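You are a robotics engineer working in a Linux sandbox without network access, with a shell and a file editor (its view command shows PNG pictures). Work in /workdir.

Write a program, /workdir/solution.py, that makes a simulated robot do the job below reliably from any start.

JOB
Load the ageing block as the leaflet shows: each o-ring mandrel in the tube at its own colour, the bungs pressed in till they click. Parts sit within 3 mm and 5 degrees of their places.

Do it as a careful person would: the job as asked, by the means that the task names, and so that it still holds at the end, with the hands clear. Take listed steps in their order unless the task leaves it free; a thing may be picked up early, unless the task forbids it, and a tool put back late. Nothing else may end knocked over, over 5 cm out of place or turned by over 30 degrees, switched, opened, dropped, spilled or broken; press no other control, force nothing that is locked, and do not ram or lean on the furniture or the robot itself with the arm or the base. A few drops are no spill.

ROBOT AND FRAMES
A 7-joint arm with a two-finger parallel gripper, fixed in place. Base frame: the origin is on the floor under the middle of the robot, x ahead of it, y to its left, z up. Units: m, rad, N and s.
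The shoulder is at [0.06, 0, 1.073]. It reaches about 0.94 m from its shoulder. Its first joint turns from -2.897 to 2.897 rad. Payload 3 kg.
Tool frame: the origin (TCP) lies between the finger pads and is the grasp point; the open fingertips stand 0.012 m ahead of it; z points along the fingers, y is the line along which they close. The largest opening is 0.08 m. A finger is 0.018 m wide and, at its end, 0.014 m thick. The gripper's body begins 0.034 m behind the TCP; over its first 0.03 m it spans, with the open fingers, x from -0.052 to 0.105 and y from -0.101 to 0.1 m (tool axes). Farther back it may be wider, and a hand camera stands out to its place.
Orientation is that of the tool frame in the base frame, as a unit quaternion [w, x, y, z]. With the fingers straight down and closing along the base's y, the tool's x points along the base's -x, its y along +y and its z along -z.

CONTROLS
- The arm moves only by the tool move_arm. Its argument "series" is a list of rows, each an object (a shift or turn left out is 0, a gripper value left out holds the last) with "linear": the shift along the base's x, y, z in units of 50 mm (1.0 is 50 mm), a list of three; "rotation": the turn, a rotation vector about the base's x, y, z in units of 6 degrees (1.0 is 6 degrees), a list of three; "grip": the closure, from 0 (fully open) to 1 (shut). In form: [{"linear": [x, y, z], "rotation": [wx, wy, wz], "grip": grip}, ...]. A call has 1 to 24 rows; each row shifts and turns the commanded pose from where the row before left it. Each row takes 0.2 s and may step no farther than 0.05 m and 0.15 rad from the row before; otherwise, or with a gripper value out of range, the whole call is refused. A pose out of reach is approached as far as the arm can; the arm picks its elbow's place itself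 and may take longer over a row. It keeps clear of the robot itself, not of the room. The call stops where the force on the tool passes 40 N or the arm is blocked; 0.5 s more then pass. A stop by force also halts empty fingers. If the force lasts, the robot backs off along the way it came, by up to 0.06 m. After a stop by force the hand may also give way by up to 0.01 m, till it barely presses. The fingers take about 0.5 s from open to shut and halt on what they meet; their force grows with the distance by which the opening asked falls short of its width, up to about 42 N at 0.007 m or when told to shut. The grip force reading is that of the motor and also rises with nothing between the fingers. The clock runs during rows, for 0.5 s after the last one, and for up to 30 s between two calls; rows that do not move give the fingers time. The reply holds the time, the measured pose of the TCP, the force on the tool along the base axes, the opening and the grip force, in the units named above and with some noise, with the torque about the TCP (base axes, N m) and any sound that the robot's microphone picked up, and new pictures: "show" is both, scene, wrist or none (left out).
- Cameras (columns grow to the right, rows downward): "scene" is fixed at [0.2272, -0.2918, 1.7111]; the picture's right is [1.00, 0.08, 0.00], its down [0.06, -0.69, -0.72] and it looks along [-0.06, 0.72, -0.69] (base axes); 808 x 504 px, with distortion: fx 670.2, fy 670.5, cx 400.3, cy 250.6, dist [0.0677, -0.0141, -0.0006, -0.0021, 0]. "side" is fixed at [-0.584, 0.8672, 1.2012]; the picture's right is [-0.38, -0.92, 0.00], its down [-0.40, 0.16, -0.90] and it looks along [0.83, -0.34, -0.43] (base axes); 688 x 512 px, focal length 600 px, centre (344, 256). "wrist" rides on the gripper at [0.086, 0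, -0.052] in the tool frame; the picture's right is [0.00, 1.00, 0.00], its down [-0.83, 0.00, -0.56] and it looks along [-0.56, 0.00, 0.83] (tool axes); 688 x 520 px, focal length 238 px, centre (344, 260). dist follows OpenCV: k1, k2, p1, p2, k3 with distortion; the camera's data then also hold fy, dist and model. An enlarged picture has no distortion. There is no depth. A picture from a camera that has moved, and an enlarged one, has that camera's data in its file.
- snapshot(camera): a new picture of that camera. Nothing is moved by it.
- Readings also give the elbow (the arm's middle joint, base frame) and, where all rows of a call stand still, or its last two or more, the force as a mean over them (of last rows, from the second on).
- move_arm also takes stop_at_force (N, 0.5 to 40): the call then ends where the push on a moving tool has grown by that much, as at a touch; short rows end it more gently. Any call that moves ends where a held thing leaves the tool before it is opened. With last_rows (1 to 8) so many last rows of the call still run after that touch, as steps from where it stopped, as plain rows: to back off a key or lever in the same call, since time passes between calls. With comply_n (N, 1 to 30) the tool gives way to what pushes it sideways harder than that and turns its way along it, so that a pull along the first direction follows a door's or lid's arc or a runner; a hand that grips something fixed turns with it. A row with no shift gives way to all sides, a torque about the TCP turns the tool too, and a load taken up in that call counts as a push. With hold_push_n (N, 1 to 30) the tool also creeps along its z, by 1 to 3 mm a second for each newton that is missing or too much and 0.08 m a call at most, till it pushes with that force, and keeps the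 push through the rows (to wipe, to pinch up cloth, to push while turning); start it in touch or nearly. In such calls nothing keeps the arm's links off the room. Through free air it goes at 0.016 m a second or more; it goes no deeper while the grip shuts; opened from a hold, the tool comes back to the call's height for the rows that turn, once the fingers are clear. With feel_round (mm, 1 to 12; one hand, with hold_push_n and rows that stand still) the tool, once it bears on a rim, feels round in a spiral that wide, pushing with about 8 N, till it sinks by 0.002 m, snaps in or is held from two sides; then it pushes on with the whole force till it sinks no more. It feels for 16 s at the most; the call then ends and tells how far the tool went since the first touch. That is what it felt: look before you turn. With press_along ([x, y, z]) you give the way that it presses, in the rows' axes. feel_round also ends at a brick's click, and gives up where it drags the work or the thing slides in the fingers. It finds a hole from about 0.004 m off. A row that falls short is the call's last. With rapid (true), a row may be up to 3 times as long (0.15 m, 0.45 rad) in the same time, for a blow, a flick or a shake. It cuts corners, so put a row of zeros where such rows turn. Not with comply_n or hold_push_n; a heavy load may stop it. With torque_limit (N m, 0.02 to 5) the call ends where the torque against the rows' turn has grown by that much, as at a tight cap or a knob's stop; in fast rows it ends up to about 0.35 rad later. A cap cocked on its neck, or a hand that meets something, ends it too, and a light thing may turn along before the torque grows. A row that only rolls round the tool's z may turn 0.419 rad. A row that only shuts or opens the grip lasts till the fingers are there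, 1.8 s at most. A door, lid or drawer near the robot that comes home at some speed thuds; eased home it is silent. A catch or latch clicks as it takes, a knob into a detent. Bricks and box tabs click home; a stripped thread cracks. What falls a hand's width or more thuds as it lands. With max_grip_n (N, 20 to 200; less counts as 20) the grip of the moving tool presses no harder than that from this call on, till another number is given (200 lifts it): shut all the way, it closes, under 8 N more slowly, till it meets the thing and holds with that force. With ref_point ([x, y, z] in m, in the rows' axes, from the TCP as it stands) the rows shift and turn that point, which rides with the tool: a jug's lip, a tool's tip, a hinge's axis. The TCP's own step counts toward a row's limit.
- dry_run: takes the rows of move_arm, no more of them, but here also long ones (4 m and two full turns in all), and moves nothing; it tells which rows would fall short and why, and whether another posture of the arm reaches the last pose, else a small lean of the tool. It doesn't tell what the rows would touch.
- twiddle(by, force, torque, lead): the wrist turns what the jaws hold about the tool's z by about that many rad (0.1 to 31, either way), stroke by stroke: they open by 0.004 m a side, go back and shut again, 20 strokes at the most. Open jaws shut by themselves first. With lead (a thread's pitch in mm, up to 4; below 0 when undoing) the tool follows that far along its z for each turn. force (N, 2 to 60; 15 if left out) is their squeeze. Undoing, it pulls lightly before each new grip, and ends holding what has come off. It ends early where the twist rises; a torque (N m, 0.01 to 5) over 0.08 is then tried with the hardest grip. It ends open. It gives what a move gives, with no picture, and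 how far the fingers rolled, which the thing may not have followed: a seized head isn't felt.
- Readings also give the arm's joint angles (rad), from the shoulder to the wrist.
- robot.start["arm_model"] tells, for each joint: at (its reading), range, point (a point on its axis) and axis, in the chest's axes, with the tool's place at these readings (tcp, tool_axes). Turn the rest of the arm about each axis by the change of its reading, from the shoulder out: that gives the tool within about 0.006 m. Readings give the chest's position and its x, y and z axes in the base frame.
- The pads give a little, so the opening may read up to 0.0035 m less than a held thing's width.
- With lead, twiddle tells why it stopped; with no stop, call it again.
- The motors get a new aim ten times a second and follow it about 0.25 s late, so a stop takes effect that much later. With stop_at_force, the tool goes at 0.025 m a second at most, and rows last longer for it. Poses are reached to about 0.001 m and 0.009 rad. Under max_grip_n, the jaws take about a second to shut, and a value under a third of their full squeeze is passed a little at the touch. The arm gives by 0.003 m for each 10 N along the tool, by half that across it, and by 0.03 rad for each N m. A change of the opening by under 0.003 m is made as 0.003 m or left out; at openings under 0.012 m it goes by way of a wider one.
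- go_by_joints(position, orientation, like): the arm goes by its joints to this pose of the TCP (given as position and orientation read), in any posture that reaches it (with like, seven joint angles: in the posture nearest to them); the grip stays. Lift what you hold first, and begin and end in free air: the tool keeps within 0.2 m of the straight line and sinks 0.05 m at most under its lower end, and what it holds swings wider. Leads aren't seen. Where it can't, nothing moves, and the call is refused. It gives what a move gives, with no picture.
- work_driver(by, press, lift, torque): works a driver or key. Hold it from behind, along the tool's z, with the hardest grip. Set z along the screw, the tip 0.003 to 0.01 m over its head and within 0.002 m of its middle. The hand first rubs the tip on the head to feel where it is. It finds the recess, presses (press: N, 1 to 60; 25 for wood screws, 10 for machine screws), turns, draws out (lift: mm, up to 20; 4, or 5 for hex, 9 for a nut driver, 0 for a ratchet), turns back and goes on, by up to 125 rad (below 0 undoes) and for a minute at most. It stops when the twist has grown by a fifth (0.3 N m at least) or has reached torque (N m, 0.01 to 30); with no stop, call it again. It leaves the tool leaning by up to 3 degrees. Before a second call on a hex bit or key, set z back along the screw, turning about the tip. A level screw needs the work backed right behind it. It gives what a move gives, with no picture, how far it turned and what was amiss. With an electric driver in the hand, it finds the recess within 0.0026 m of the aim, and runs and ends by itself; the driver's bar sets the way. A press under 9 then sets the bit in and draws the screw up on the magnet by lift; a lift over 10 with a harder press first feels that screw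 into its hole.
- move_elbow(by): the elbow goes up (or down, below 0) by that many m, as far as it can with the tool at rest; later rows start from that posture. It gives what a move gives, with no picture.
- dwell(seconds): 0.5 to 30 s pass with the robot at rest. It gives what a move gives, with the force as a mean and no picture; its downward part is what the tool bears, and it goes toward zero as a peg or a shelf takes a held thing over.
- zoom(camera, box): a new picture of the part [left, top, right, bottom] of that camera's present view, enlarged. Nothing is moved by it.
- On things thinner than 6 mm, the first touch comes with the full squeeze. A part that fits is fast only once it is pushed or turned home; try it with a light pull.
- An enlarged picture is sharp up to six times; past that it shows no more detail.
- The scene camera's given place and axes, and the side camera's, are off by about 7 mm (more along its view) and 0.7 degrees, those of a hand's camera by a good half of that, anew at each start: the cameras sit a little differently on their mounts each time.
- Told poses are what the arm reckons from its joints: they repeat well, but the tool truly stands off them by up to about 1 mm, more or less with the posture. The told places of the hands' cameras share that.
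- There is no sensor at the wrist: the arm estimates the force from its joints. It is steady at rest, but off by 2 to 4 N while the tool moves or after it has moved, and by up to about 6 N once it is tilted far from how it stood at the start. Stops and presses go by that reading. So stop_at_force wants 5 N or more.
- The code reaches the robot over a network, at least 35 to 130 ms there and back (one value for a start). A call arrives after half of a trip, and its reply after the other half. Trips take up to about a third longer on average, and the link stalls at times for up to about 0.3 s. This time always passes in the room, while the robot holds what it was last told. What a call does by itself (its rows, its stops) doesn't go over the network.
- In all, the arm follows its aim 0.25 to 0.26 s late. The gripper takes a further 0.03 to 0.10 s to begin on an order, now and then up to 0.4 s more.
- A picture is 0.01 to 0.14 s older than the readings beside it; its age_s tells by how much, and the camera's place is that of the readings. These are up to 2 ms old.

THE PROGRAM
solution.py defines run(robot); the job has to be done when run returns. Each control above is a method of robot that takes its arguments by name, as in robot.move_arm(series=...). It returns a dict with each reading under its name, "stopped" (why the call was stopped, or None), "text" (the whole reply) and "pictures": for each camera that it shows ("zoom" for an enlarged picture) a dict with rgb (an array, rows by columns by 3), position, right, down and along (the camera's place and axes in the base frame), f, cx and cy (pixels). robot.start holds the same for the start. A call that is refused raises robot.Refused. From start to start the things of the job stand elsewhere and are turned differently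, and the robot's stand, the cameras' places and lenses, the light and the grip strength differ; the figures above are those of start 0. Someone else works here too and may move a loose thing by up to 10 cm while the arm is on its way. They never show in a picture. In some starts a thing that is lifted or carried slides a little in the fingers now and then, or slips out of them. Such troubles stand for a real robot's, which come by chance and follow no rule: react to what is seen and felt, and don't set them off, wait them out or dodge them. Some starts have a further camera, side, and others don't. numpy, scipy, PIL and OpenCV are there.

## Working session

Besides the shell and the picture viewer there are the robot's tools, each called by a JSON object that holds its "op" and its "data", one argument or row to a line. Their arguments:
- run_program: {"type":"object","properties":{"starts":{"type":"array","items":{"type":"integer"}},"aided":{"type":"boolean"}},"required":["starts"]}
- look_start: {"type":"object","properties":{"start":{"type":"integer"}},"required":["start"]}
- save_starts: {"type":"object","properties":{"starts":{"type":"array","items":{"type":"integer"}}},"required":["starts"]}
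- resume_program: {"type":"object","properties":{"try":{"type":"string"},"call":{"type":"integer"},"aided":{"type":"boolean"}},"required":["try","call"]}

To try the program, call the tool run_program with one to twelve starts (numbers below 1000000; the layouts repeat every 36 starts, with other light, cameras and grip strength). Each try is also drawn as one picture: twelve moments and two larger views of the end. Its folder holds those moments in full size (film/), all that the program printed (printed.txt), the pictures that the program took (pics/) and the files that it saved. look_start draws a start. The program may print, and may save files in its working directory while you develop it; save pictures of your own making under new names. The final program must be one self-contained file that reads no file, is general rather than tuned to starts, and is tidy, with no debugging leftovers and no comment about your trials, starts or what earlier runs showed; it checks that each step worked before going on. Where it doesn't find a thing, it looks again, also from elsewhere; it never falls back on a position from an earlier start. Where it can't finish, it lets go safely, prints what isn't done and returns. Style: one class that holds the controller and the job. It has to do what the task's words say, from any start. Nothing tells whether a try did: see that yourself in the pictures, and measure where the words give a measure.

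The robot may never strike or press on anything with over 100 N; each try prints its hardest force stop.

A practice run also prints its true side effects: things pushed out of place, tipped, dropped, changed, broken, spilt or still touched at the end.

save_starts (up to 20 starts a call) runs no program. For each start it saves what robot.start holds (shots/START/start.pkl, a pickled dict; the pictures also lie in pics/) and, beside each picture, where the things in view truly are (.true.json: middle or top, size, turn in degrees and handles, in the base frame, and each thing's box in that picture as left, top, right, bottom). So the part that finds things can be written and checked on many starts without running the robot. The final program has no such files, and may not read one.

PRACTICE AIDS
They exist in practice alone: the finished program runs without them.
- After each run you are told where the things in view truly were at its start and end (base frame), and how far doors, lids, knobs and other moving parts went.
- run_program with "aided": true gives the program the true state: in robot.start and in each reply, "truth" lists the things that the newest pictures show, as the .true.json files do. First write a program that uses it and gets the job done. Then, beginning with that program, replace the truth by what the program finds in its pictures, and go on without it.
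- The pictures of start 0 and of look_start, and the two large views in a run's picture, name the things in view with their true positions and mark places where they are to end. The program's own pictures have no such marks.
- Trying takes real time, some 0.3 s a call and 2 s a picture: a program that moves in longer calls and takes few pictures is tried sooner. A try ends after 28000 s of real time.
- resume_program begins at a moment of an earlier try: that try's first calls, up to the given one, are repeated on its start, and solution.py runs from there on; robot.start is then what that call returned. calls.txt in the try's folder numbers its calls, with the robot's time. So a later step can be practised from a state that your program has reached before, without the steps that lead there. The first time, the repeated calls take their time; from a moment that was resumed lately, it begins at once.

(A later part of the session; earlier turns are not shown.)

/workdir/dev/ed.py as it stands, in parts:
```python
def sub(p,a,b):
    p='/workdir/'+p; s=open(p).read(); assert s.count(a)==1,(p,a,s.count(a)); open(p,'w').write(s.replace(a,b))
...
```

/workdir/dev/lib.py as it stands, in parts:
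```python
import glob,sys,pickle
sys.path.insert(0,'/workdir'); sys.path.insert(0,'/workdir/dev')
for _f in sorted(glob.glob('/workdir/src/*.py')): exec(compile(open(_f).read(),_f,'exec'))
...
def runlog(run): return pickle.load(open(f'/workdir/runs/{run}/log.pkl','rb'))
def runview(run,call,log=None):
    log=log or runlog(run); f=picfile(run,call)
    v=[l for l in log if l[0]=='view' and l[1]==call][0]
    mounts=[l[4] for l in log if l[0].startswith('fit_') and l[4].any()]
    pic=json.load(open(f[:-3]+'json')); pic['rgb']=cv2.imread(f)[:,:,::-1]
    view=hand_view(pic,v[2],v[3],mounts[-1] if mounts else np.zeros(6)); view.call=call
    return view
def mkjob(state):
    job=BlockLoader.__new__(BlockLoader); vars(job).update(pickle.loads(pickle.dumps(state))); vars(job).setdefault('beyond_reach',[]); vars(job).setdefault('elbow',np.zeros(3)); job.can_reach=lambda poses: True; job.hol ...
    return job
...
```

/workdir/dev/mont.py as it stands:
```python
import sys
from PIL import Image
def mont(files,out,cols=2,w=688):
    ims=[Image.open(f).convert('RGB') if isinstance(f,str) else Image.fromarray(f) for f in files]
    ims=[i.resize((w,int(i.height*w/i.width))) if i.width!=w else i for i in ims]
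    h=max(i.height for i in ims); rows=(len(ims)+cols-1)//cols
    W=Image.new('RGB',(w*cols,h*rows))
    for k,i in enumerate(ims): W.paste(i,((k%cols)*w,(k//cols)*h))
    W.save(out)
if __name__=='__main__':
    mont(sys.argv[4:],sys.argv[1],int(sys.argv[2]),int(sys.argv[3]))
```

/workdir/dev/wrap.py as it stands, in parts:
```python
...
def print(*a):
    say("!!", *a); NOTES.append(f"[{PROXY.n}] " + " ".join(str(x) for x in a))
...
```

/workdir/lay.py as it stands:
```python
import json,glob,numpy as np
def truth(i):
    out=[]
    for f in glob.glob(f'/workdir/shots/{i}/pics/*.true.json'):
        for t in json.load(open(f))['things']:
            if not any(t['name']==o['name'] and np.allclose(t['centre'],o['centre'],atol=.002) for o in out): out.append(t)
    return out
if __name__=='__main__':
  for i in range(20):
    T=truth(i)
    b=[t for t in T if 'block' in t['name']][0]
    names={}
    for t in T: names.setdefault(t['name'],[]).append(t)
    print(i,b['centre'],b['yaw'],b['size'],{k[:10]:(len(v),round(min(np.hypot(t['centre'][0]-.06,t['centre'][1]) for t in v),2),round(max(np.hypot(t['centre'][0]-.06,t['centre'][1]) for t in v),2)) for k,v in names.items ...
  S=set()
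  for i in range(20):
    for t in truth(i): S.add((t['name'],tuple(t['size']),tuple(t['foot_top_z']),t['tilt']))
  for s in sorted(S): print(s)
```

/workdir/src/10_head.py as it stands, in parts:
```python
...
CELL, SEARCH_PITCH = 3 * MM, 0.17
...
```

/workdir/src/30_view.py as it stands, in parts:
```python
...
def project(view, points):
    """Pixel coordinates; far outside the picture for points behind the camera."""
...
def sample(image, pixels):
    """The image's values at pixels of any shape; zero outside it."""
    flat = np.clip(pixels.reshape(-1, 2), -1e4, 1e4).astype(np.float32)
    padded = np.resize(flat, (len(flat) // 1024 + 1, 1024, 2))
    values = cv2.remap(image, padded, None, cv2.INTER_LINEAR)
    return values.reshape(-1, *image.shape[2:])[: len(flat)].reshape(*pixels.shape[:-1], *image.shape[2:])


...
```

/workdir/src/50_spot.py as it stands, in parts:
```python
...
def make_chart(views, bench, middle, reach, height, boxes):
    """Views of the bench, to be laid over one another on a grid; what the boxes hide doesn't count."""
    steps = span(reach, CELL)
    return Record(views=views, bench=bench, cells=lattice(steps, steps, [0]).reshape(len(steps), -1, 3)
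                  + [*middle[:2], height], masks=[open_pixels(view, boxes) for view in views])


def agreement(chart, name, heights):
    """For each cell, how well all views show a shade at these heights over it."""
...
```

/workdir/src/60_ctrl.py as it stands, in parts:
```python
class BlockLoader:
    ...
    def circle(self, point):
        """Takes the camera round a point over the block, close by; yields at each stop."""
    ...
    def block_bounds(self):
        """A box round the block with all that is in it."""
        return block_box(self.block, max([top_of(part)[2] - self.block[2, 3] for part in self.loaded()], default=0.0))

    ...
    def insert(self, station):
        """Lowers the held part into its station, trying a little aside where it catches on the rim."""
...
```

```bash
cd /workdir && cat src/10_head.py src/50_spot.py
```

```text
"""Loads the tube ageing block: tubes, mandrels by colour, bungs, vent pipes.

Everything is located with the hand camera, which is first calibrated on the block.
Parts are found by their colours and measured by fitting their outlines to edges.
Grasps and paths are chosen against a model of the hand and of what stands on the bench.
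A pose is a 4 x 4 matrix; a part's frame has its origin in the foot and z along its axis.
"""
import functools
import itertools
from types import SimpleNamespace as Record

import cv2
import numpy as np
from scipy.optimize import least_squares
from scipy.spatial.transform import Rotation

MM = 0.001
DEG = np.pi / 180
UP = np.array([0.0, 0.0, 1.0])

# The robot.
SHOULDER = np.array([0.06, 0.0, 1.073])
CAMERA_MOUNT = np.array([0.086, 0.0, -0.052])
FULL_OPENING = 80 * MM
FINGERTIP, FINGER_WIDTH = 12 * MM, 18 * MM
WRIST_BEHIND, WRIST_ASIDE = 0.207, 0.088
WRIST_NEAREST, WRIST_REACH = 0.213, 0.705
WRIST_RANGE = (-100 * DEG, 190 * DEG)
ROW_SHIFT, ROW_TURN = 35 * MM, 0.12
GRASP_GAP, TIGHT_GAP, RELEASE_GAP = 16 * MM, 5 * MM, 8 * MM
LEANS = np.array([0, 12, -12, 24, -24, 32, -32, 39, -39, 45, -45, 50, -50]) * DEG

# The mast on the robot's stand, the hand's way round its back, and a pose with the elbow up to go on from.
MAST = np.array([-0.16, 0.155, 0.0])
ROUND_THE_MAST = ([-0.36, 0.33, 1.25], [-0.36, 0.05, 1.35], [-0.2, -0.08, 1.4], [0.06, -0.08, 1.4])
IN_FRONT = {"position": [0.51, 0.0, 1.19], "orientation": [0, 0, 1, 0], "like": [0, -0.35, 0, 2.1, 0, 1.35, 0]}

# The bench's height only guides the first look; the views from above clear the leaflet by this height.
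USUAL_BENCH_HEIGHT = 0.73
OVERHEAD = 0.31

# The block; its frame lies in the middle of its top, with x along the stations.
STATIONS = ("red", "black", "blue", "green")
BLOCK_SIZE = np.array([240, 75, 55]) * MM
STATION_X = (np.arange(4) - 1.5) * 57.2 * MM
HOLE_Y, HOLE_RADIUS = 9 * MM, 16.8 * MM
PATCH_Y, PATCH_SIZE = -23.5 * MM, np.array([38, 19]) * MM

# The leaflet's face: width, length up the slope, lean from the vertical.
LEAFLET_WIDTH, LEAFLET_LENGTH, LEAFLET_LEAN = 0.425, 0.303, 30 * DEG

# Which way each material's logarithmic RGB differs from a neutral grey.
TINTS = {
    "red": (0.8, -0.35, -0.45),
    "green": (-0.45, 0.8, -0.35),
    "blue": (-0.7, 0.0, 0.7),
    "black": (-0.4, -0.4, -0.4),
    "rubber": (0.6, 0.2, -0.8),
    "glass": (-0.8, 0.55, 0.25),
    "band": (0.5, 0.0, -0.5),
    "plain": (0.0, 0.0, 0.0),
}

# Colours as they differ from the bench's: brightness, red over green, yellow over blue; and their spread.
SHADE_AXES = np.array([[1 / 3, 1 / 3, 1 / 3], [1, -1, 0], [0.5, 0.5, -1]], np.float32)
SHADES = {
    "bench": ((-0.05, 0.0, 0.0), (0.2, 0.035, 0.045)),
    "card": ((-0.2, 0.075, 0.135), (0.5, 0.04, 0.055)),
    "slate": ((-0.6, 0.02, 0.04), (0.3, 0.04, 0.045)),
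    "glass": ((-0.55, -0.16, 0.02), (0.4, 0.07, 0.08)),
    "rubber": ((-0.25, 0.18, 0.44), (0.35, 0.08, 0.14)),
    "red": ((-0.8, 0.65, 0.52), (0.7, 0.25, 0.22)),
    "green": ((-0.9, -0.35, 0.2), (0.6, 0.17, 0.11)),
    "blue": ((-0.8, -0.22, -0.43), (0.6, 0.14, 0.2)),
    "black": ((-1.6, 0.05, 0.06), (0.55, 0.1, 0.1)),
}

# The square holders of tubes and pipes, each with four holes; `floor` is the height of a part's foot in a hole.
HOLDERS = {
    "tube": Record(width=110 * MM, pitch=62 * MM, floor=4 * MM),
    "pipe": Record(width=70 * MM, pitch=46 * MM, floor=5 * MM),
}
HOLDER_HEIGHT = 22 * MM

# The grid on which views of the bench are compared, and that of the places where a lost part is looked for.
CELL, SEARCH_PITCH = 3 * MM, 0.17

# The sideways nudges to try in setting a part in, along the tool's x and y.
NUDGES = np.array([(0, 0), (0, 0), (2, 0), (-2, 0), (0, 2), (0, -2), (4, 0), (-4, 0)]) * MM

# The tilt from which a part is too far from upright to go in.
ASKEW = 8 * DEG

# How far a bung is twisted, and how high over its seat; then each push's forces, and how far it goes on after them.
TWIST, TWIST_HEIGHT = 85 * DEG, 6 * MM
PUSHES = (((16, 25), 0.0), ((16, 25, 30), 0.0), ((16, 25, 30), 2 * MM), ((16, 25, 30), 3.5 * MM))

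# The shares of its width that a bung may keep in the grip: squeezed to under that opening, and sprung back.
SQUEEZED_OPENING, SQUEEZED, SPRUNG = 28.3 * MM, (0.755, 0.785, 0.815, 0.845), (0.98,)


def block_box(pose, above=0.0):
    """The block, with the room up to some height over its top."""
    return make_box(pose, BLOCK_SIZE * [-0.5, -0.5, -1], BLOCK_SIZE * [0.5, 0.5, 0] + UP * above)


def leaflet_box(x, y, yaw, bench):
    """The leaflet's face, by the middle of its lower edge and the way it looks."""
    pose = make_pose([x, y, bench], UP * yaw) @ make_pose([0, 0, 0], [0, -LEAFLET_LEAN, 0])
    return make_box(pose, [-3 * MM, -LEAFLET_WIDTH / 2, 0], [0, LEAFLET_WIDTH / 2, LEAFLET_LENGTH])


def holder_box(kind, pose):
    half = HOLDERS[kind].width / 2
    return make_box(pose, [-half, -half, 0], [half, half, HOLDER_HEIGHT])


def holder_holes(kind, height):
    return lattice(*[np.array([-0.5, 0.5]) * HOLDERS[kind].pitch] * 2, [height])


def box_distance(box, points):
    local = apply(np.linalg.inv(box.pose), points)
    return np.linalg.norm(local - np.clip(local, box.low, box.high), axis=-1)


def open_pixels(view, boxes):
    """A mask of the picture: one where neither the hand nor one of the boxes shows."""
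    height, width = view.log.shape[:2]
    pixels = lattice(np.arange(0, height, 4), np.arange(0, width, 4))[:, ::-1] + 1.5
    ends = view.eye + np.c_[(pixels - view.centre) / view.focal, np.ones(len(pixels))] @ view.axes
    covered = hidden_by_hand(view, ends)
    for box in boxes:
        covered |= hidden_by(view, box, ends)
    mask = (~covered).reshape(-1, (width + 3) // 4).astype(np.float32)
    return cv2.resize(mask, None, fx=4, fy=4)[:height, :width]


def bench_colour(views, block):
    """The colour of the bench: the palest and bluest of what lies round the block."""
    points = apply(block, lattice(span(0.2, 0.01), span(0.12, 0.01), [-BLOCK_SIZE[2]]))
    colours = []
    for view in views:
        pixels = project(view, points)
        colours.append(sample(view.log, pixels)[sample(open_pixels(view, [block_box(block)]), pixels) > 0.99])
    colours = np.concatenate(colours)
    paleness = colours @ SHADE_AXES.T @ [1, -3, -3]
    return np.median(colours[paleness > np.percentile(paleness, 60)], axis=0)


def shade_map(view, bench, name):
    """How much each pixel is of the named shade, from 0 to 1."""
    middle, spread = (np.array(values, np.float32) for values in SHADES[name])
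    off = ((cv2.GaussianBlur(view.log, (0, 0), 0.8) - bench) @ SHADE_AXES.T - middle) / spread
    return 1 / (1 + np.einsum("...c,...c", off, off) ** 2 / 2)


def spot_leaflet(views, bench, block):
    """The leaflet's face, found by the step from card to anything else along its outline."""
    height = block[2, 3] - BLOCK_SIZE[2]
    masks = [open_pixels(view, [block_box(block)]) for view in views]
    layers = [np.dstack([shade_map(view, bench, "card") * mask, mask]) for view, mask in zip(views, masks)]
    across, upward = np.linspace(-0.47, 0.47, 10) * LEAFLET_WIDTH, np.linspace(0.05, 0.95, 6) * LEAFLET_LENGTH
    sides = [(lattice([0], across, [0]), -UP), (lattice([0], across, [LEAFLET_LENGTH]), UP)]
    sides += [(lattice([0], [side * LEAFLET_WIDTH / 2], upward), [0, side, 0]) for side in (-1, 1)]
    best = np.array([*block[:2, 3] + heading(bearing(block[:3, 3]))[:2] * 0.1, bearing(block[:3, 3]) + np.pi])
    for reach, step, swing in ((0.3, 20 * MM, 75 * DEG), (24 * MM, 6 * MM, 9 * DEG), (6 * MM, 2 * MM, 2 * DEG)):
        border = [np.vstack([points + side * 0.8 * step * np.array(out) for points, out in sides]) for side in (-1, 1)]
        places = lattice(span(reach, step), span(reach, step), [0])
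        scores = {}
        for yaw in best[2] + span(swing, step / 0.2):
            points = apply(leaflet_box(*best[:2], yaw, height).pose, np.array(border)) + places[:, None, None]
            steps = 0
            for view, layer in zip(views, layers):
                inside, outside = sample(layer, project(view, points)).transpose(1, 0, 2, 3)
                steps = steps + (inside[..., 0] * outside[..., 1] - outside[..., 0] * inside[..., 1]).mean(1)
            scores[(*best[:2] + places[steps.argmax(), :2], yaw)] = steps.max()
        best = np.array(max(scores, key=scores.get))
    return leaflet_box(*best, height)


def make_chart(views, bench, middle, reach, height, boxes):
    """Views of the bench, to be laid over one another on a grid; what the boxes hide doesn't count."""
    steps = span(reach, CELL)
    return Record(views=views, bench=bench, cells=lattice(steps, steps, [0]).reshape(len(steps), -1, 3)
                  + [*middle[:2], height], masks=[open_pixels(view, boxes) for view in views])


def agreement(chart, name, heights):
    """For each cell, how well all views show a shade at these heights over it."""
    total, weight = 0.0, 1e-6
    for view, mask in zip(chart.views, chart.masks):
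        layer = np.dstack([np.log(shade_map(view, chart.bench, name) + 0.3) * mask, mask])
        for height in heights:
            values = sample(layer, project(view, chart.cells + UP * height))
            total, weight = total + values[..., 0], weight + values[..., 1]
    return (np.exp(total / weight) - 0.3) * ramp(weight / len(heights), 0.2, 0.8)


def stands_out(level, distance, radius, rim):
    """A map's mean where `distance` is under the radius, less its mean in a rim round that."""
    inside, around = distance <= radius, (distance > radius + CELL) & (distance <= radius + CELL + rim)
    return cv2.filter2D(level.astype(np.float32), -1, inside / inside.sum() - around / around.sum())


def confirm(views, edges_in, pose, pivot, sweep):
    """The twist of a pose that the edges in all views bear out best: (pose, edge support)."""
    poses = shifted(pose, pivot, sweep)
    total, weight = 0.0, 1e-6
    for view in views:
        edges = edges_in(view)
        if len(edges.points) >= 10:
            share = edges.weight.sum() / np.linalg.norm(pivot - view.eye) ** 2
            sparse = some_edges(edges, slice(None, None, len(edges.points) // 120 + 1))
            total, weight = total + share * edge_support(view, sparse, poses, 1 * MM), weight + share
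    support = np.broadcast_to(total / weight, len(poses))
    return poses[support.argmax()], support.max()


def confirm_part(views, part, reach, floor=0.0, rise=0.0):
    """Moves a part to where the views show it best, and notes their support as its score."""
    turns = span(12 * DEG * is_lying(part.pose), 4 * DEG)
    sweep = lattice(span(reach, 1.5 * MM), span(reach, 1.5 * MM), span(rise, 2 * MM), [0], [0], turns)
    part.pose, part.score = confirm(views, lambda view: visible_edges(view, part, part.pose, floor), part.pose,
                                    middle_of(part), sweep)
    return part


def spot_standing(chart, kind, colour):
    """The upright parts of a kind that the views suggest by their shade, each with its edge support."""
    model = KINDS[kind]
    level = agreement(chart, colour or model.shade, model.body)
    score = stands_out(level, np.hypot(*np.meshgrid(span(0.04, CELL), span(0.04, CELL))), model.core, 9 * MM)
    parts = [make_part(kind, make_pose(chart.cells[i, j]), colour) for i, j in peaks(score, 0.07, 5)[:14]]
    return [confirm_part(chart.views, part, 21 * MM if kind == "tube" else 9 * MM) for part in parts]


def spot_fallen(chart, kind, colour, is_free):
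    """The fallen parts of a kind that the views suggest at points that are free, each with its edge support."""
    model = KINDS[kind]
    level = agreement(chart, colour or model.shade, [model.radius])
    x, y = np.meshgrid(span(0.07, CELL), span(0.07, CELL), indexing="ij")
    yaws, half = np.arange(0, 180, 10) * DEG, max(model.length / 2 - model.core, 0)
    distances = [np.hypot(np.maximum(np.abs(x * np.cos(yaw) + y * np.sin(yaw)) - half, 0),
                          y * np.cos(yaw) - x * np.sin(yaw)) for yaw in yaws]
    scores = np.array([stands_out(level, distance, model.core, 9 * MM) for distance in distances])
    parts = []
    for i, j in [cell for cell in peaks(scores.max(0), 0.05, 6)[:40] if is_free(chart.cells[tuple(cell)])][:5]:
        turns = yaws[scores[:, i, j].argmax()] + np.arange(0, 360, 180 if half else 24) * DEG
        for tilt in model.falls:
            for yaw in turns[: 1 if tilt == 180 else None]:
                part = make_part(kind, rest_pose(kind, chart.cells[i, j], tilt * DEG, yaw), colour)
                parts.append(confirm_part(chart.views, part, 12 * MM if half else 6 * MM))
    return parts


def scan_lying(chart, kind, colour, is_free):
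    """The lying parts of a kind that their outlines in a small chart's first view suggest, each with its support."""
    view, point = chart.views[0], chart.cells.mean((0, 1))
    steps, yaws = span(np.ptp(chart.cells[..., 0]) / 2, 2 * MM), np.arange(0, 360, 6) * DEG
    sweep, supports = lattice(steps, steps, *[[0.0]] * 4), []
    for yaw in yaws:
        pose = rest_pose(kind, point, 90 * DEG, yaw)
        edges = shown_edges(make_part(kind, pose, colour), pose, apply(np.linalg.inv(pose), point + UP * OVERHEAD))
        sparse = some_edges(edges, slice(None, None, len(edges.points) // 60 + 1))
        supports.append(edge_support(view, sparse, shifted(pose, point, sweep), 1 * MM))
    places, best = point + sweep[:, :3], np.argmax(supports, axis=0)
    score = np.max(supports, axis=0) * sample(chart.masks[0], project(view, places + UP * KINDS[kind].radius))
    found = [i * len(steps) + j for i, j in peaks(score.reshape(len(steps), -1), 0.15, 4)]
    poses = [rest_pose(kind, places[index], KINDS[kind].falls[0] * DEG, yaws[best[index]] + turn)
             for index in [index for index in found if is_free(places[index])][:8] for turn in (0, np.pi)]
    return [confirm_part(chart.views, make_part(kind, pose, colour), 9 * MM) for pose in poses]


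def leaning(views, part, level):
    """A lying part as it would be with one end or the other propped up, each with its edge support."""
    point = np.array([*middle_of(part)[:2], level])
    poses = [rest_pose(part.kind, point, tilt * DEG, yaw_of(part.pose) + turn)
             for tilt in (55, 67, 79, 101, 113, 125) for turn in (0, np.pi)]
    return [confirm_part(views, make_part(part.kind, pose, part.colour), 12 * MM) for pose in poses]


def spot_askew(views, kind, entry):
    """The likeliest pose of a part that stands high or askew in an opening, as a part with its edge support."""
    model, parts = KINDS[kind], []
    sunk = (model.entry - model.seat) / 2
    step = 3.5 * MM / (model.length - sunk)
    for x, y in lattice(*[span(model.askew * DEG, step)] * 2):
        if np.hypot(x, y) < model.askew * DEG:
            pose = make_pose(entry, UP * np.arctan2(y, x)) @ make_pose([0, 0, 0], [0, np.hypot(x, y), 0])
            parts.append(confirm_part(views, make_part(kind, pose @ make_pose(-UP * sunk)), 4.5 * MM, entry[2], sunk))
    parts = sorted(parts, key=lambda part: -part.score)[:5]
    for part in parts:
        fit_in_space(views, part, entry[2], standing=False)
    return max(parts, key=lambda part: part.score)


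def holder_edges(kind):
    """The border of a holder's top, and the holes for tubes."""
    holes = holder_holes(kind, HOLDER_HEIGHT) if kind == "tube" else []
    return join_edges([rectangle_edges(UP * HOLDER_HEIGHT, [HOLDERS[kind].width] * 2, 14, np.zeros(3), 1.0)]
                      + [hole_edges(middle, 16 * MM, 12, 1.0) for middle in holes])


def spot_holder(chart, kind, former, may_stand):
    """The holder for a kind of part, where it was before or at a point where it may stand; or None."""
    level = agreement(chart, "slate", [HOLDER_HEIGHT])
    x, y = np.meshgrid(span(0.1, CELL), span(0.1, CELL), indexing="ij")
    yaws = np.arange(0, 90, 5) * DEG
    distances = [np.maximum(np.abs(x * np.cos(yaw) + y * np.sin(yaw)), np.abs(y * np.cos(yaw) - x * np.sin(yaw)))
                 for yaw in yaws]
    scores = np.array([stands_out(level, distance, HOLDERS[kind].width / 2, 12 * MM) for distance in distances])
    cells = [(i, j) for i, j in peaks(scores.max(0), 0.1, 8) if may_stand(chart.cells[i, j])][:8]
    starts = [make_pose(chart.cells[i, j], UP * yaws[scores[:, i, j].argmax()]) for i, j in cells]
    edges = holder_edges(kind)

    def fit(start, reach):
        sweep = lattice(span(reach, 2 * MM), span(reach, 2 * MM), [0], [0], [0], span(12 * DEG, 3 * DEG))
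        return confirm(chart.views, functools.partial(unhidden, edges=edges, pose=start), start, start[:3, 3], sweep)

    for reach in (12 * MM, 36 * MM):
        fits = [fit(start, reach) for start in starts + ([former.pose] if former else [])]
        pose, _ = best_fit([(None, 0.5)] + [each for each in fits if may_stand(each[0][:3, 3])])
        if pose is not None:
            return holder_box(kind, pose)
    return None
```

```bash
cd /workdir && cat dev/mkresume.py dev/states.py dev/wrap.py; cat src/55_plan.py; ls runs | tail -30
```

```text
# mkresume.py RUN INDEX [experiment.py]: solution.py that goes on from the INDEXth load of RUN
import sys,pickle,base64,zlib,subprocess
run,index=sys.argv[1],int(sys.argv[2])
st=[l for l in pickle.load(open(f'/workdir/runs/{run}/log.pkl','rb')) if l[0]=='state'][index]
subprocess.run(['/workdir/mk.sh'])
with open('/workdir/solution.py','a') as f:
    f.write(f"\nSTATE = {base64.b64encode(zlib.compress(pickle.dumps(st[2])))!r}\n")
    if len(sys.argv)>3: f.write(open(sys.argv[3]).read())
print('resume at call',st[1])
import sys,pickle
for run in sys.argv[1:]:
    st=[l for l in pickle.load(open(f'/workdir/runs/{run}/log.pkl','rb')) if l[0]=='state']
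    print(run,[(i,l[1],l[3],l[4],l[5]) for i,l in enumerate(st) if l[5]==1])


import pickle, time, traceback
np.set_printoptions(precision=1, suppress=True, linewidth=200)
LOG = []
LINES = []
MUTE = []
DROP = {}
LIMIT = [9]
def say(*a):
    LINES.append(" ".join(str(x) for x in a))

class Proxy:
    def __init__(s, robot):
        s._r = robot; s.start = robot.start; s.Refused = robot.Refused; s.n = 0; s.texts = []; s.truth = robot.start.get("truth"); s.t = 0; s.fmax = 0
    def __getattr__(s, name):
        f = getattr(s._r, name)
        def g(**k):
            r = f(**k); s.n += 1
            if r.get("truth"): s.truth = r["truth"]
            s.t = r.get("t", s.t); s.fmax = max(s.fmax, r.get("force", [0, 0, 0])[2])
            s.texts.append(f"#{s.n} {name} { {a: (len(b) if a == 'series' else b) for a, b in k.items()} } " + " | ".join(f"{a}={r[a]}" for a in r if a not in ("text", "pictures", "truth", "chest position", "chest axes", "elbow", "moment", "orientation") and r[a] is not None and not a.startswith("joints allow")))
            if name == "dry_run": s.texts.append(r["text"])
            if r.get("heard"): say("   heard", r["heard"], "call", s.n)
            if r.get("stopped") and "as much as was asked" not in r["stopped"]: say("   STOP", s.n, r["stopped"][:150])
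            return r
        return g

def _wrapfit(name):
    f = globals()[name]
    def g(view, *a, **k):
        import copy
        a0 = copy.deepcopy(a)
        pose, sup = f(view, *a, **k)
        if MUTE: return pose, sup
        LOG.append((name, view.call, view.tool, view.opening, view.mount, None, a0, k, pose, sup))
        if name == "fit_held":
            G = np.linalg.inv(view.tool) @ pose; L = [0, 0, KINDS[a[0].kind].length]
            say(f"   held#{view.call} {sup:.2f} dfoot", (G - a[1])[:3, 3] * 1e3, "dtop", (apply(G, L) - apply(a[1], L)) * 1e3)
        elif name == "fit_resting":
            L = [0, 0, KINDS[a[0].kind].length]
            say(f"   {a[0].kind}#{view.call} {sup:.2f} dfoot", (pose - a0[0].pose)[:3, 3] * 1e3, "dtop", (apply(pose, L) - apply(a0[0].pose, L)) * 1e3)
        else:
            say(f"   block#{view.call} {sup:.2f} d", (pose - a0[0])[:3, 3] * 1e3)
        return pose, sup
    globals()[name] = g
for _n in ("fit_held", "fit_resting", "fit_block"): _wrapfit(_n)

_askew = spot_askew
def spot_askew(views, kind, entry):
    t = time.time(); p = _askew(views, kind, entry)
    LOG.append(("askew", [v.call for v in views], kind, None, entry))
    say("   askew", kind, round(p.score, 2), "foot-entry", (p.pose[:3, 3] - entry) * 1e3, "tilt", round(tilt_of(p.pose) / DEG), "middle", middle_of(p) * 1e3, "s", round(time.time() - t, 1))
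    return p

class Probe(BlockLoader):
    def tag(s, v):
        v.call = s.robot.n; v.mount = s.mount; LOG.append(("view", v.call, v.tool, v.opening)); return v
    def look(s): return s.tag(super().look())
    def zoom(s, *a): return s.tag(super().zoom(*a))
    def read_bench(s, views):
        LOG.append(("read_bench", [v.call for v in views], pickle.loads(pickle.dumps({k: v for k, v in vars(s).items() if k != "robot"})), s.robot.truth))
        super().read_bench(views)
        say("bench", list(s.holders), " ".join(f"{(p.colour or p.kind)[:3]}{'' if p.pose[2,2]>.9 else '~'}:{p.score:.2f}" for p in s.parts if p.station is None), "call", s.robot.n)
        for p in [p for p in s.leads if (p.kind, p.colour) in s.missing() and s.is_free(middle_of(p))][:4]: say("   lead", p.kind, round(p.score, 2), middle_of(p) * 1e3, "tilt", round(tilt_of(p.pose) / DEG), "yaw", round(yaw_of(p.pose) / DEG))
    def choose_grasp(s, kind, station):
        t = time.time(); part, hold, op = super().choose_grasp(kind, station); tool = part.pose @ hold
        say(f"{kind} {station} tilt {round(tilt_of(part.pose) / DEG)} call {s.robot.n} t {s.robot.t}: at", (part.pose[:3, 3] * 1e3).round(), "turn", round(wrist_turn(tool) / DEG), "lean", round(np.arcsin(-tool[2, 0]) / DEG), "hold", (hold[:3, 3] * 1e3).round(), "open", round(op * 1e3), "plan s", round(time.time() - t, 1))
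        return part, hold, op
    def load(s, attempt, kind, station):
        LOG.append(("state", s.robot.n, pickle.loads(pickle.dumps({k: v for k, v in vars(s).items() if k != "robot"})), kind, station, attempt))
        s.now = (kind, station)
        super().load(attempt, kind, station)
    def persist(s, tries, *a):
        return super().persist(min(tries, LIMIT[0]), *a)
    def approach(s, station):
        s.dropping = DROP.pop(s.now, None)
        return super().approach(station)
    def glide(s, poses, opening=None, from_row=0):
        if getattr(s, "dropping", None) is not None and s.held:
            k, s.dropping = min(s.dropping, len(poses) - 1), None
            w = KINDS[s.held.kind].width; kind = s.held.kind; s.held = None
            s.follow(poses[:k + 1], w + 8 * MM, k - 1)
            s.lost_at = s.tool[:3, 3]; say("DROPPED at", s.lost_at * 1e3)
            raise RuntimeError(f"the {kind} was dropped for the test")
        super().glide(poses, opening, from_row)
    def note(s, reply):
        if getattr(s, "robot", None) is not None and s.robot.texts and s.robot.texts[-1].split()[1] == "move_elbow": say("   elbow", np.round(s.joints, 2), "->", np.round(reply["joint angles"], 2))
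        s.force = np.array(reply["force"])
        return super().note(reply)
    def inspect(s, point):
        n = s.robot.n; t = time.time(); st = pickle.loads(pickle.dumps({k: v for k, v in vars(s).items() if k != "robot"}))
        say("inspect", point * 1e3, "missing", s.missing()); MUTE.append(1)
        try: r = super().inspect(point)
        finally: MUTE.pop()
        LOG.append(("inspect", [l[1] for l in LOG if l[0] == "view" and l[1] > n], st, point, s.robot.truth))
        say("   ->", r, "calls", n, s.robot.n, "s", round(time.time() - t))
        return r
    def adopt(s, candidates):
        n = len(s.parts); super().adopt(candidates)
        if MUTE:
            for p in s.parts[n:]: say("   found", p.kind, p.colour, round(p.score, 2), middle_of(p) * 1e3, "tilt", round(tilt_of(p.pose) / DEG), "yaw", round(yaw_of(p.pose) / DEG))
    def insert(s, station):
        r = super().insert(station)
        kind = s.held.kind
        say("   in: turn", round(wrist_turn(s.tool) / DEG), "foot-seat", ((s.tool @ s.grip)[:3, 3] - s.seat(kind, station)) * 1e3, "w", s.opening)
        return r
    def put_down(s):
        say("put down call", s.robot.n); super().put_down(); p = s.parts[-1]; say("   rest", p.pose[:3, 3] * 1e3, "tilt", round(tilt_of(p.pose) / DEG))
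    def check_upright(s, station):
        g = s.grip; n = len(LOG)
        try: super().check_upright(station)
        finally: say("   upright?", " ".join(f"{l[-1]:.2f}/{tilt_of(l[-2]) / DEG:.0f}" for l in LOG[n:] if l[0] == "fit_held"))
    def is_seated(s, view, kind, station):
        r = super().is_seated(view, kind, station)
        if not r: say("   not seated", kind, station)
        return r
    def push(s, *a):
        say("   pushed: from", round(((s.tool @ s.grip)[2, 3] - s.seat("bung", 0)[2]) * 1e3, 1), s.force.round())
        super().push(*a)
        say("   pushed", max(a[0]), "foot z", round(((s.tool @ s.grip)[2, 3] - s.seat("bung", 0)[2]) * 1e3, 1), "turn", round(wrist_turn(s.tool) / DEG), "snapped", s.snapped, "Fmax", s.robot.fmax); s.robot.fmax = 0

def print(*a):
    say("!!", *a); NOTES.append(f"[{PROXY.n}] " + " ".join(str(x) for x in a))
NOTES = []
STATE = None
EXPERIMENT = lambda job: job.do_job()

def run(robot):
    global PROXY
    import builtins
    PROXY = Proxy(robot); t = time.time()
    if STATE:
        import base64, zlib
        PROXY.start = {**robot.move_arm(series=[{}]), "pictures": robot.snapshot(camera="wrist")["pictures"]}
    job = Probe(PROXY)
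    if STATE:
        vars(job).update({k: v for k, v in pickle.loads(zlib.decompress(base64.b64decode(STATE))).items() if k not in ("tool", "opening", "force")})
        for p in job.parts: vars(p).setdefault("home", p.station is not None)
        vars(job).setdefault("beyond_reach", [])
        Probe.get_bearings = lambda s, attempt: None
    try:
        EXPERIMENT(job)
    except Exception:
        NOTES.append(traceback.format_exc()[-900:])
    open("detail.txt", "w").write("\n".join(LINES + NOTES)); open("texts.txt", "w").write("\n".join(PROXY.texts))
    pickle.dump(LOG, open("log.pkl", "wb"))
    builtins.print("\n".join(NOTES[-12:])); builtins.print("loaded", len(job.loaded()), "clicked", len(job.clicked), "calls", PROXY.n, "real", round(time.time() - t))


def box_points(box, step, margin=0.0):
    """Points all over a box that is grown by a margin."""
    low, high = box.low - margin, box.high + margin
    points = lattice(*[np.linspace(a, b, int(np.ceil((b - a) / step)) + 1) for a, b in zip(low, high)])
    return apply(box.pose, points[(np.isclose(points, low) | np.isclose(points, high)).any(1)])


@functools.cache
def hull_points(kind):
    """Points all round a part, in its own frame."""
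    length = KINDS[kind].length
    rings = [[[0.0, 0.0, length]]]
    for height in np.linspace(0, length, int(length / (6 * MM)) + 2):
        row = round(height * 1e4) + 10
        radius = section(kind)[max(row - 25, 0): row + 25].any(0).nonzero()[0].max() * 1e-4 + 0.3 * MM
        rings.append(heading(np.arange(12) * 30 * DEG) * radius + UP * height)
    return np.concatenate(rings)


def height_over(box, floor):
    """How far boxes stay over a level."""
    middles = apply(box.pose, (box.low + box.high) / 2)
    return (middles[:, 2] - (box.high - box.low) / 2 @ np.abs(box.pose[2, :3])).min() - floor


def clearance(box, points):
    """How far boxes stay from the points, up to 30 mm; negative with one inside."""
    local = apply(np.linalg.inv(box.pose), points)
    local = local[((local > box.low.min(0) - 0.03) & (local < box.high.max(0) + 0.03)).all(1)][:, None]
    return np.maximum(box.low - local, local - box.high).max(-1).min(initial=0.03)


def stretch(tool):
    """How far the wrist is from the shoulder."""
    offset = apply(tool, [0, 0, -WRIST_BEHIND]) - SHOULDER
    return np.hypot(offset @ tool[:3, 2], np.linalg.norm(np.cross(offset, tool[:3, 2])) - WRIST_ASIDE)


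def wrist_turn(tool):
    """How far the camera is turned from the robot's side, within the range of the last joint."""
    return wrap(yaw_of(tool) - bearing(tool[:3, 3]) - np.mean(WRIST_RANGE)) + np.mean(WRIST_RANGE)


def facing(position, turn=0.0, lean=0.0):
    """The tool's pose at a position, with the camera turned that far from the robot's side."""
    return make_pose(position, tool_axes(bearing(position) + np.pi + turn, lean))


def pose_cost(tool, opening, obstacles, floor):
    """How awkward a pose is for the arm; infinite where it can't be reached or the hand doesn't fit."""
    turn = wrist_turn(tool)
    if not (WRIST_RANGE[0] < turn < WRIST_RANGE[1] and stretch(tool) < WRIST_REACH and tool[2, 2] < -0.45):
        return np.inf
    hand = hand_box(tool, opening)
    room = clearance(hand, obstacles)
    if min(room, height_over(hand, floor)) < 1 * MM:
        return np.inf
    return (6 * ramp(room, 12 * MM, 0) ** 2 + (turn / (150 * DEG)) ** 2 + 8 * (1 + tool[2, 2])
            + 1.5 * ramp(stretch(tool), WRIST_REACH - 0.04, WRIST_REACH)
            + 4 * ramp(stretch(raised(tool, 0.06)), WRIST_NEAREST + 0.02, WRIST_NEAREST - 0.02))


def cheapest(options):
    """Those of the options, each beginning with its cost, that can be had at all, cheapest first."""
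    return sorted((option for option in options if option[0] < np.inf), key=lambda option: option[0])


def off_floor(tool, floor):
    """The tool's pose, raised as far as needed for the fingertips to clear a level."""
    return raised(tool, max(0.0, 1.5 * MM - height_over(tip_box(tool, 0.0), floor)))


def grasps(part, lean, floor, tight=False):
    """The tool's poses that have a part's top end between the pads, flat against them, with the tool leaning so far.

    In a tight place the fingers may also take a lying part elsewhere, less deep, askew, rolled or by its two ends.
    """
    model, axis, lying = KINDS[part.kind], part.pose[:3, 2], is_lying(part.pose)
    ways = [(15 * MM if tilt_of(part.pose) > 135 * DEG else model.hold, 0.0, 0.0, 0.0)]
    if tight and lying:
        ways = lattice(np.linspace(model.length + 3 * MM, 3 * MM, 7), np.array([0, 5, 9]) * MM,
                       np.array([0, 15, -15]) * DEG, np.array([0, 20, -20]) * DEG)
    tools = []
    for (hold, shallow, skew, roll), yaw in itertools.product(ways, np.arange(0, 360, 180 if lying else 10) * DEG):
        axes = Rotation.from_rotvec(axis * roll).as_matrix() @ tool_axes(yaw_of(part.pose) + yaw + skew, lean)
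        tips = np.abs(axis @ axes) @ [FINGER_WIDTH / 2, 0, FINGERTIP]
        tool = make_pose(axis_point(part, hold - FINGERTIP + tips) - axes[:, 2] * shallow, axes)
        if lying or abs(axis @ axes[:, 1]) < np.sin(ASKEW):
            tools.append(tool if shallow else off_floor(tool, floor))
    return tools + (end_grasps(part, lean, floor) if tight and lying else [])


def end_grasps(part, lean, floor):
    """The tool's poses that have a lying part's two ends between the fingertips."""
    tools = []
    for side, aside in itertools.product((-90 * DEG, 90 * DEG), np.array([0, 3, 5]) * MM * np.sign(lean)):
        yaw = yaw_of(part.pose) + side
        axes, tips = tool_axes(yaw, lean), middle_of(part) + heading(yaw) * aside - UP * 8 * MM
        tools.append(off_floor(make_pose(tips - axes[:, 2] * FINGERTIP, axes), floor))
    return tools


def width_between(tool, points):
    """How far the fingers have to be open to pass over the points of a part."""
    local = np.abs(apply(np.linalg.inv(tool), points) + [0, 0, FINGERTIP])
    return 2 * local[(local[:, 0] < FINGER_WIDTH / 2 + 1 * MM) & (local[:, 2] < 2 * FINGERTIP), 1].max(initial=0.0)


def line(start, goal, step):
    """Poses along the straight way between two poses that are turned alike, or nearly."""
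    shift, turn = goal[:3, 3] - start[:3, 3], Rotation.from_matrix(goal[:3, :3] @ start[:3, :3].T).as_rotvec()
    count = int(max(np.linalg.norm(shift) / step, np.linalg.norm(turn) / ROW_TURN)) + 1
    return list(shifted(start, start[:3, 3], np.arange(1, count + 1)[:, None] / count * np.r_[shift, turn]))


def arc(start, goal, step):
    """Poses along a way that swings round the robot and keeps the last joint within its range."""
    ends = np.array([[*polar(pose[:3, 3])[::-1], pose[2, 3], wrist_turn(pose)] for pose in (start, goal)])
    leans = [Rotation.from_matrix(facing(pose[:3, 3], wrist_turn(pose))[:3, :3].T @ pose[:3, :3]).as_rotvec()
             for pose in (start, goal)]
    change = ends[1] - ends[0]
    length = np.linalg.norm(change[:3] * [1, ends[:, 0].max(), 1])
    turn = np.hypot(change[1] + change[3], np.linalg.norm(leans[1] - leans[0]))
    poses = []
    for share in np.linspace(0, 1, int(max(length / step, turn / ROW_TURN)) + 2)[1:]:
        radius, angle, height, turn = ends[0] + share * change
        position = SHOULDER * [1, 1, 0] + heading(angle) * radius + UP * height
        poses.append(facing(position, turn) @ make_pose([0, 0, 0], leans[0] + share * (leans[1] - leans[0])))
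    return poses


def rows_along(start, poses):
    """The rows of move_arm that lead through the poses."""
    return [{"linear": ((pose[:3, 3] - last[:3, 3]) / (50 * MM)).tolist(),
             "rotation": (Rotation.from_matrix(pose[:3, :3] @ last[:3, :3].T).as_rotvec() / (6 * DEG)).tolist()}
            for last, pose in zip([start] + poses, poses)]


075_start246
075_start247
075_start248
075_start249
075_start250
075_start251
075_start252
075_start253
075_start254
076_start252
076_start253
077_start252
078_start252
079_start254
079_start255
079_start256
079_start257
079_start258
079_start259
079_start260
079_start261
079_start262
079_start263
079_start264
079_start265
080_start257
081_start257
082_start257
083_start257
084_start257
```

View /workdir/start0/pics/000_scene.png

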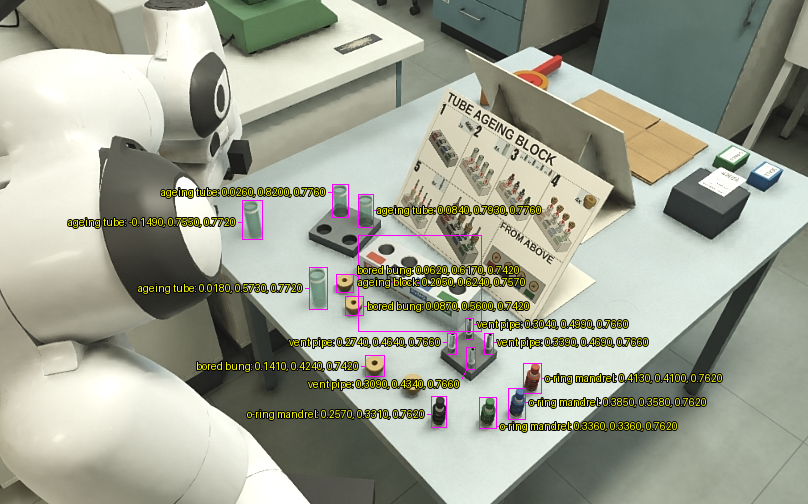

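```bash
cd /workdir && cat > dev/t_edge.py <<'E'
import sys; sys.path.insert(0,'dev')
from lib import *
from scipy.spatial import ConvexHull
ims=[]
for run in sys.argv[2:]:
    log=runlog(run); rb=[l for l in log if l[0]=='read_bench'][0]
    views=[runview(run,c,log) for c in rb[1]]
    st=[l for l in log if l[0]=='state'][0]; job=mkjob(st[2])
    chart=make_chart(views,job.bench_colour,job.block[:3,3],0.6,job.bench,[job.block_bounds(),job.leaflet])
    lv=agreement(chart,'bench',[0.0])
    tot=0;w=1e-6
    for v,m in zip(views,chart.masks):
        val=sample(np.dstack([(np.exp(v.log)-12)*m[...,None],m]).astype(np.float32),project(v,chart.cells)); tot=tot+val[...,:3]; w=w+val[...,3:]
    img=np.clip(tot/w,0,255).astype(np.uint8); im2=cv2.cvtColor(np.clip(lv*255,0,255).astype(np.uint8),cv2.COLOR_GRAY2RGB)
    for p in job.parts:
        ij=((p.pose[:2,3]-chart.cells[0,0,:2])/CELL).astype(int); cv2.circle(im2,(int(ij[1]),int(ij[0])),3,(255,0,0),-1)
    ims+= [img,im2]
n=4
rows=[np.hstack(ims[i:i+n]) for i in range(0,len(ims),n)]
cv2.imwrite(sys.argv[1],np.vstack(rows)[:,:,::-1])
E
python3 dev/t_edge.py /tmp/e.png 079_start254 079_start255 079_start256 079_start257 079_start258 079_start259 079_start260 079_start263
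```

```text
(no output)
```

View /tmp/e.png

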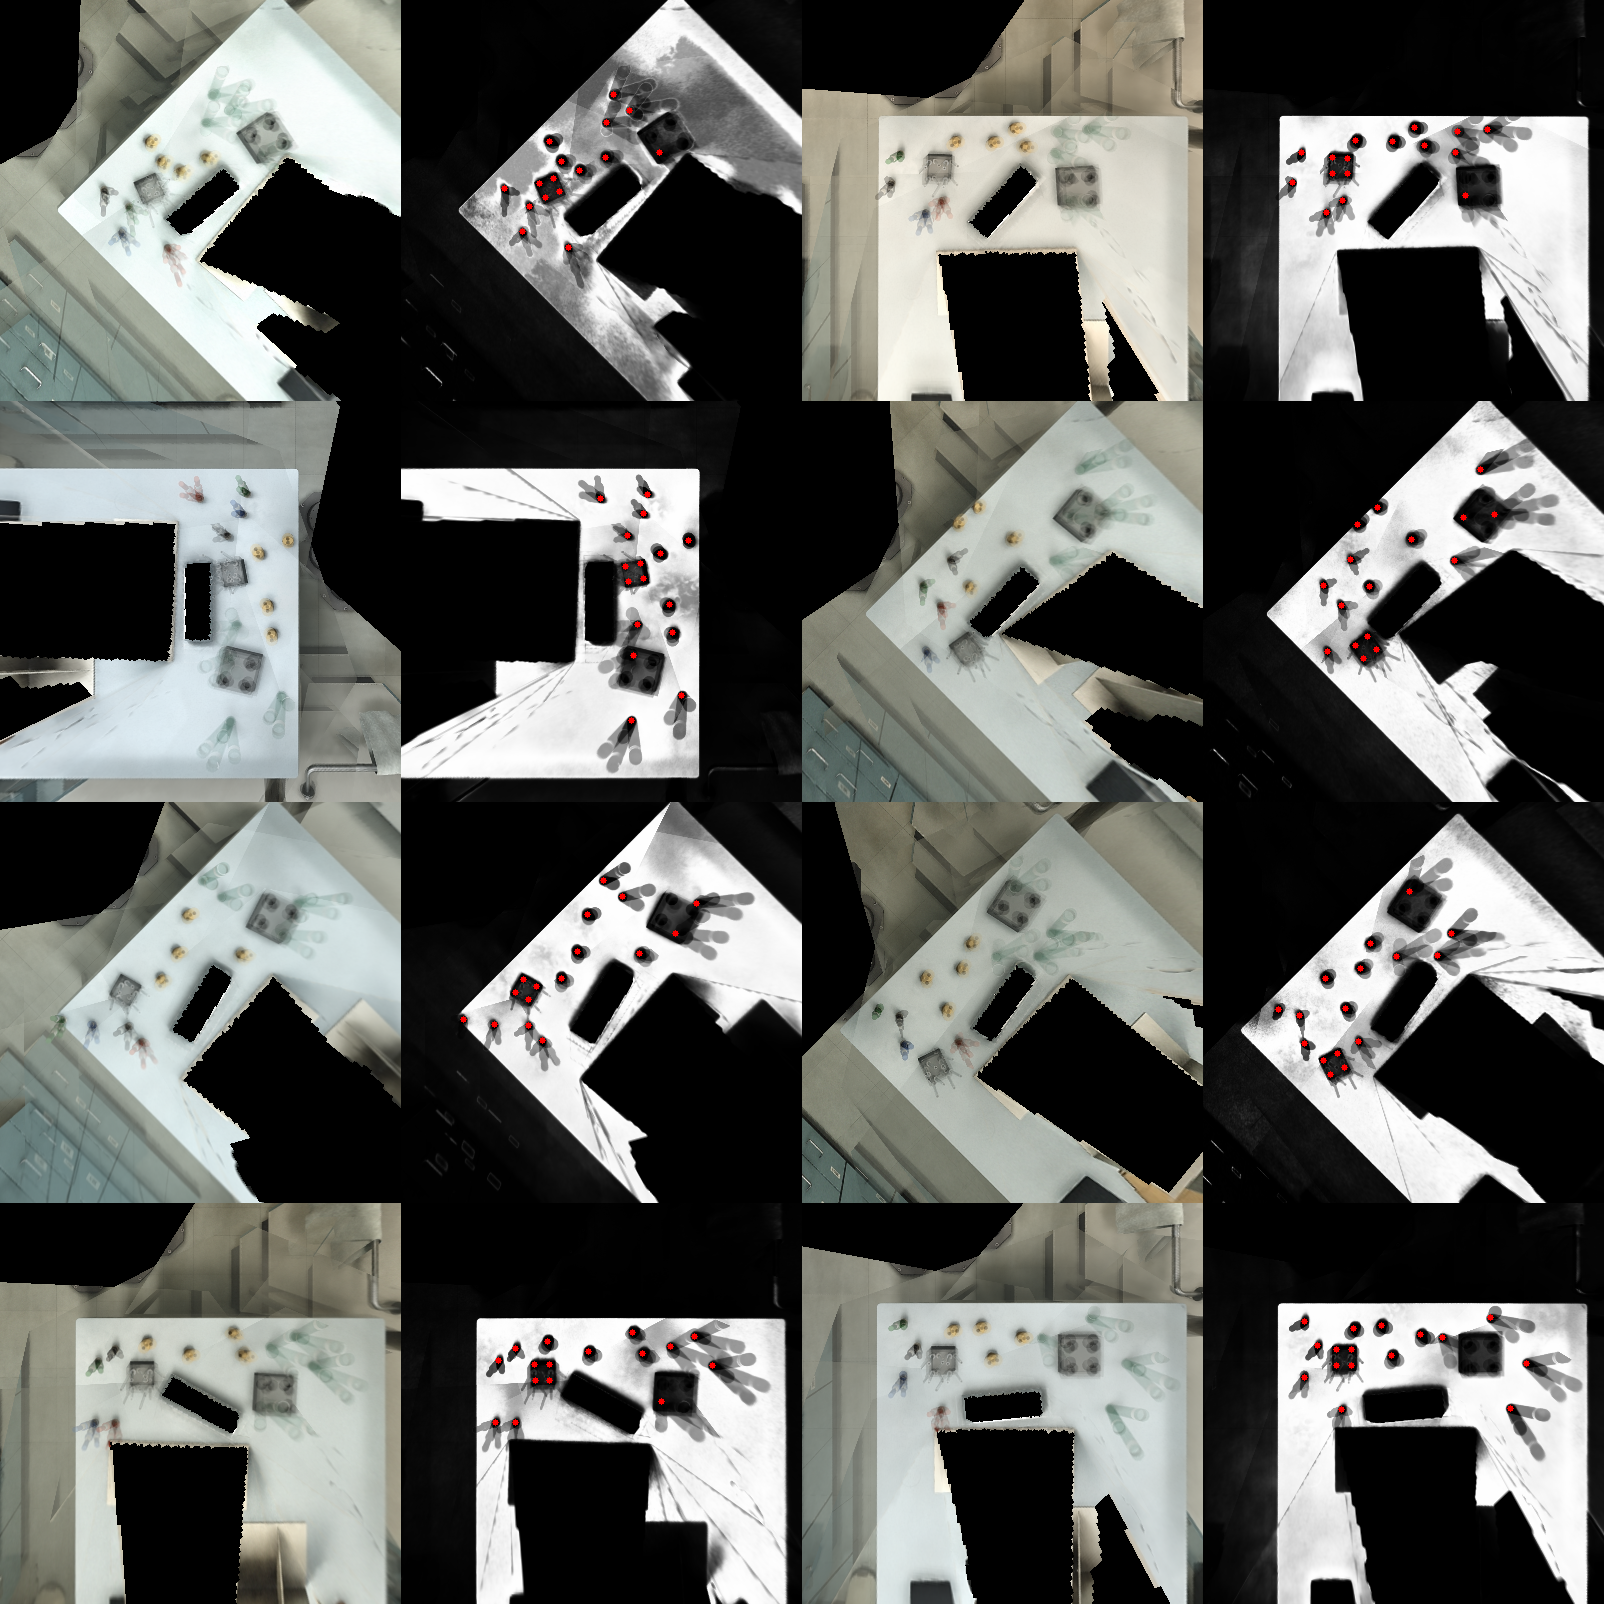

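```bash
cd /workdir && cp -r src src_old9 && cat dev/ed.py && cat > /tmp/p.py <<'E'
import sys; sys.path.insert(0,'/workdir/dev')
from ed import *
sub('src/10_head.py','from scipy.spatial.transform import Rotation','from scipy.spatial import ConvexHull\nfrom scipy.spatial.transform import Rotation')
sub('src/50_spot.py','''def stands_out(''','''def bench_insets(chart, points):
    """How far points that are known to be on the bench lie within the outline that the views show of it."""
    _, patches = cv2.connectedComponents((agreement(chart, "bench", [0.0]) > 0.3).astype(np.uint8))
    largest = np.bincount(patches.ravel(), minlength=2)[1:].argmax() + 1
    sides = ConvexHull(np.vstack([chart.cells[patches == largest], points])[:, :2], qhull_options="QJ").equations
    return -(points[:, :2] @ sides[:, :2].T + sides[:, 2]).max(1)


def stands_out(''')
E
python3 /tmp/p.py; cat > dev/t_edge2.py <<'E'
import sys; sys.path.insert(0,'dev')
from lib import *
from multiprocessing import Pool
def one(run):
    try:
        log=runlog(run); rb=[l for l in log if l[0]=='read_bench'][0]
        views=[runview(run,c,log) for c in rb[1]]
    except Exception as e: return None
    sts=[l for l in log if l[0]=='state' and l[5]==0]; job=mkjob(sts[0][2])
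    chart=make_chart(views,job.bench_colour,job.block[:3,3],0.6,job.bench,[])
    ins=bench_insets(chart,job.bench_spots)
    return run,ins,[s[2] for s in sts]
if __name__=='__main__':
    runs=[os.path.basename(r) for p in ('067','069','074','079') for r in sorted(glob.glob(f'runs/{p}_*'))]
    with Pool(4) as p: R=[r for r in p.map(one,runs) if r]
    pickle.dump(R,open('/tmp/insets.pkl','wb')); print(len(R))
    for r in R: print(r[0][4:],int(r[1].min()*1e3),int(np.median(r[1])*1e3),int(r[1].max()*1e3),end=' | ')
E
nproc; time python3 dev/t_edge2.py
```

```text
def sub(p,a,b):
    p='/workdir/'+p; s=open(p).read(); assert s.count(a)==1,(p,a,s.count(a)); open(p,'w').write(s.replace(a,b))
def between(p,a,b,new):
    p='/workdir/'+p; s=open(p).read(); assert s.count(a)==1,(p,a,s.count(a)); i=s.index(a); j=s.index(b,i) if b else len(s); open(p,'w').write(s[:i]+new+s[j:])
C='src/60_ctrl.py'
2
47
start200 57 182 312 | start212 21 149 273 | start213 30 164 280 | start214 26 156 300 | start215 37 164 310 | start216 67 169 287 | start217 28 144 302 | start218 50 159 312 | start219 34 127 264 | start220 31 166 294 | start221 5 163 298 | start222 5 140 285 | start223 41 170 288 | start224 42 143 283 | start225 30 144 258 | start226 23 166 285 | start227 45 145 316 | start228 48 159 308 | start229 38 113 288 | start230 39 137 278 | start231 33 143 319 | start232 49 176 300 | start233 27 152 277 | start217 86 162 301 | start234 37 153 345 | start235 18 144 312 | start236 58 183 312 | start237 50 161 281 | start238 27 130 338 | start239 51 132 242 | start240 36 126 337 | start241 43 149 270 | start242 49 151 288 | start243 40 145 266 | start244 48 126 276 | start254 49 154 311 | start255 34 126 264 | start256 31 165 294 | start257 5 163 299 | start258 4 141 285 | start259 41 170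 288 | start260 42 136 281 | start261 30 146 261 | start262 24 159 287 | start263 45 145 316 | start264 47 159 308 | start265 38 114 288 | 
real	0m11.962s
user	0m18.561s
sys	0m2.904s
```

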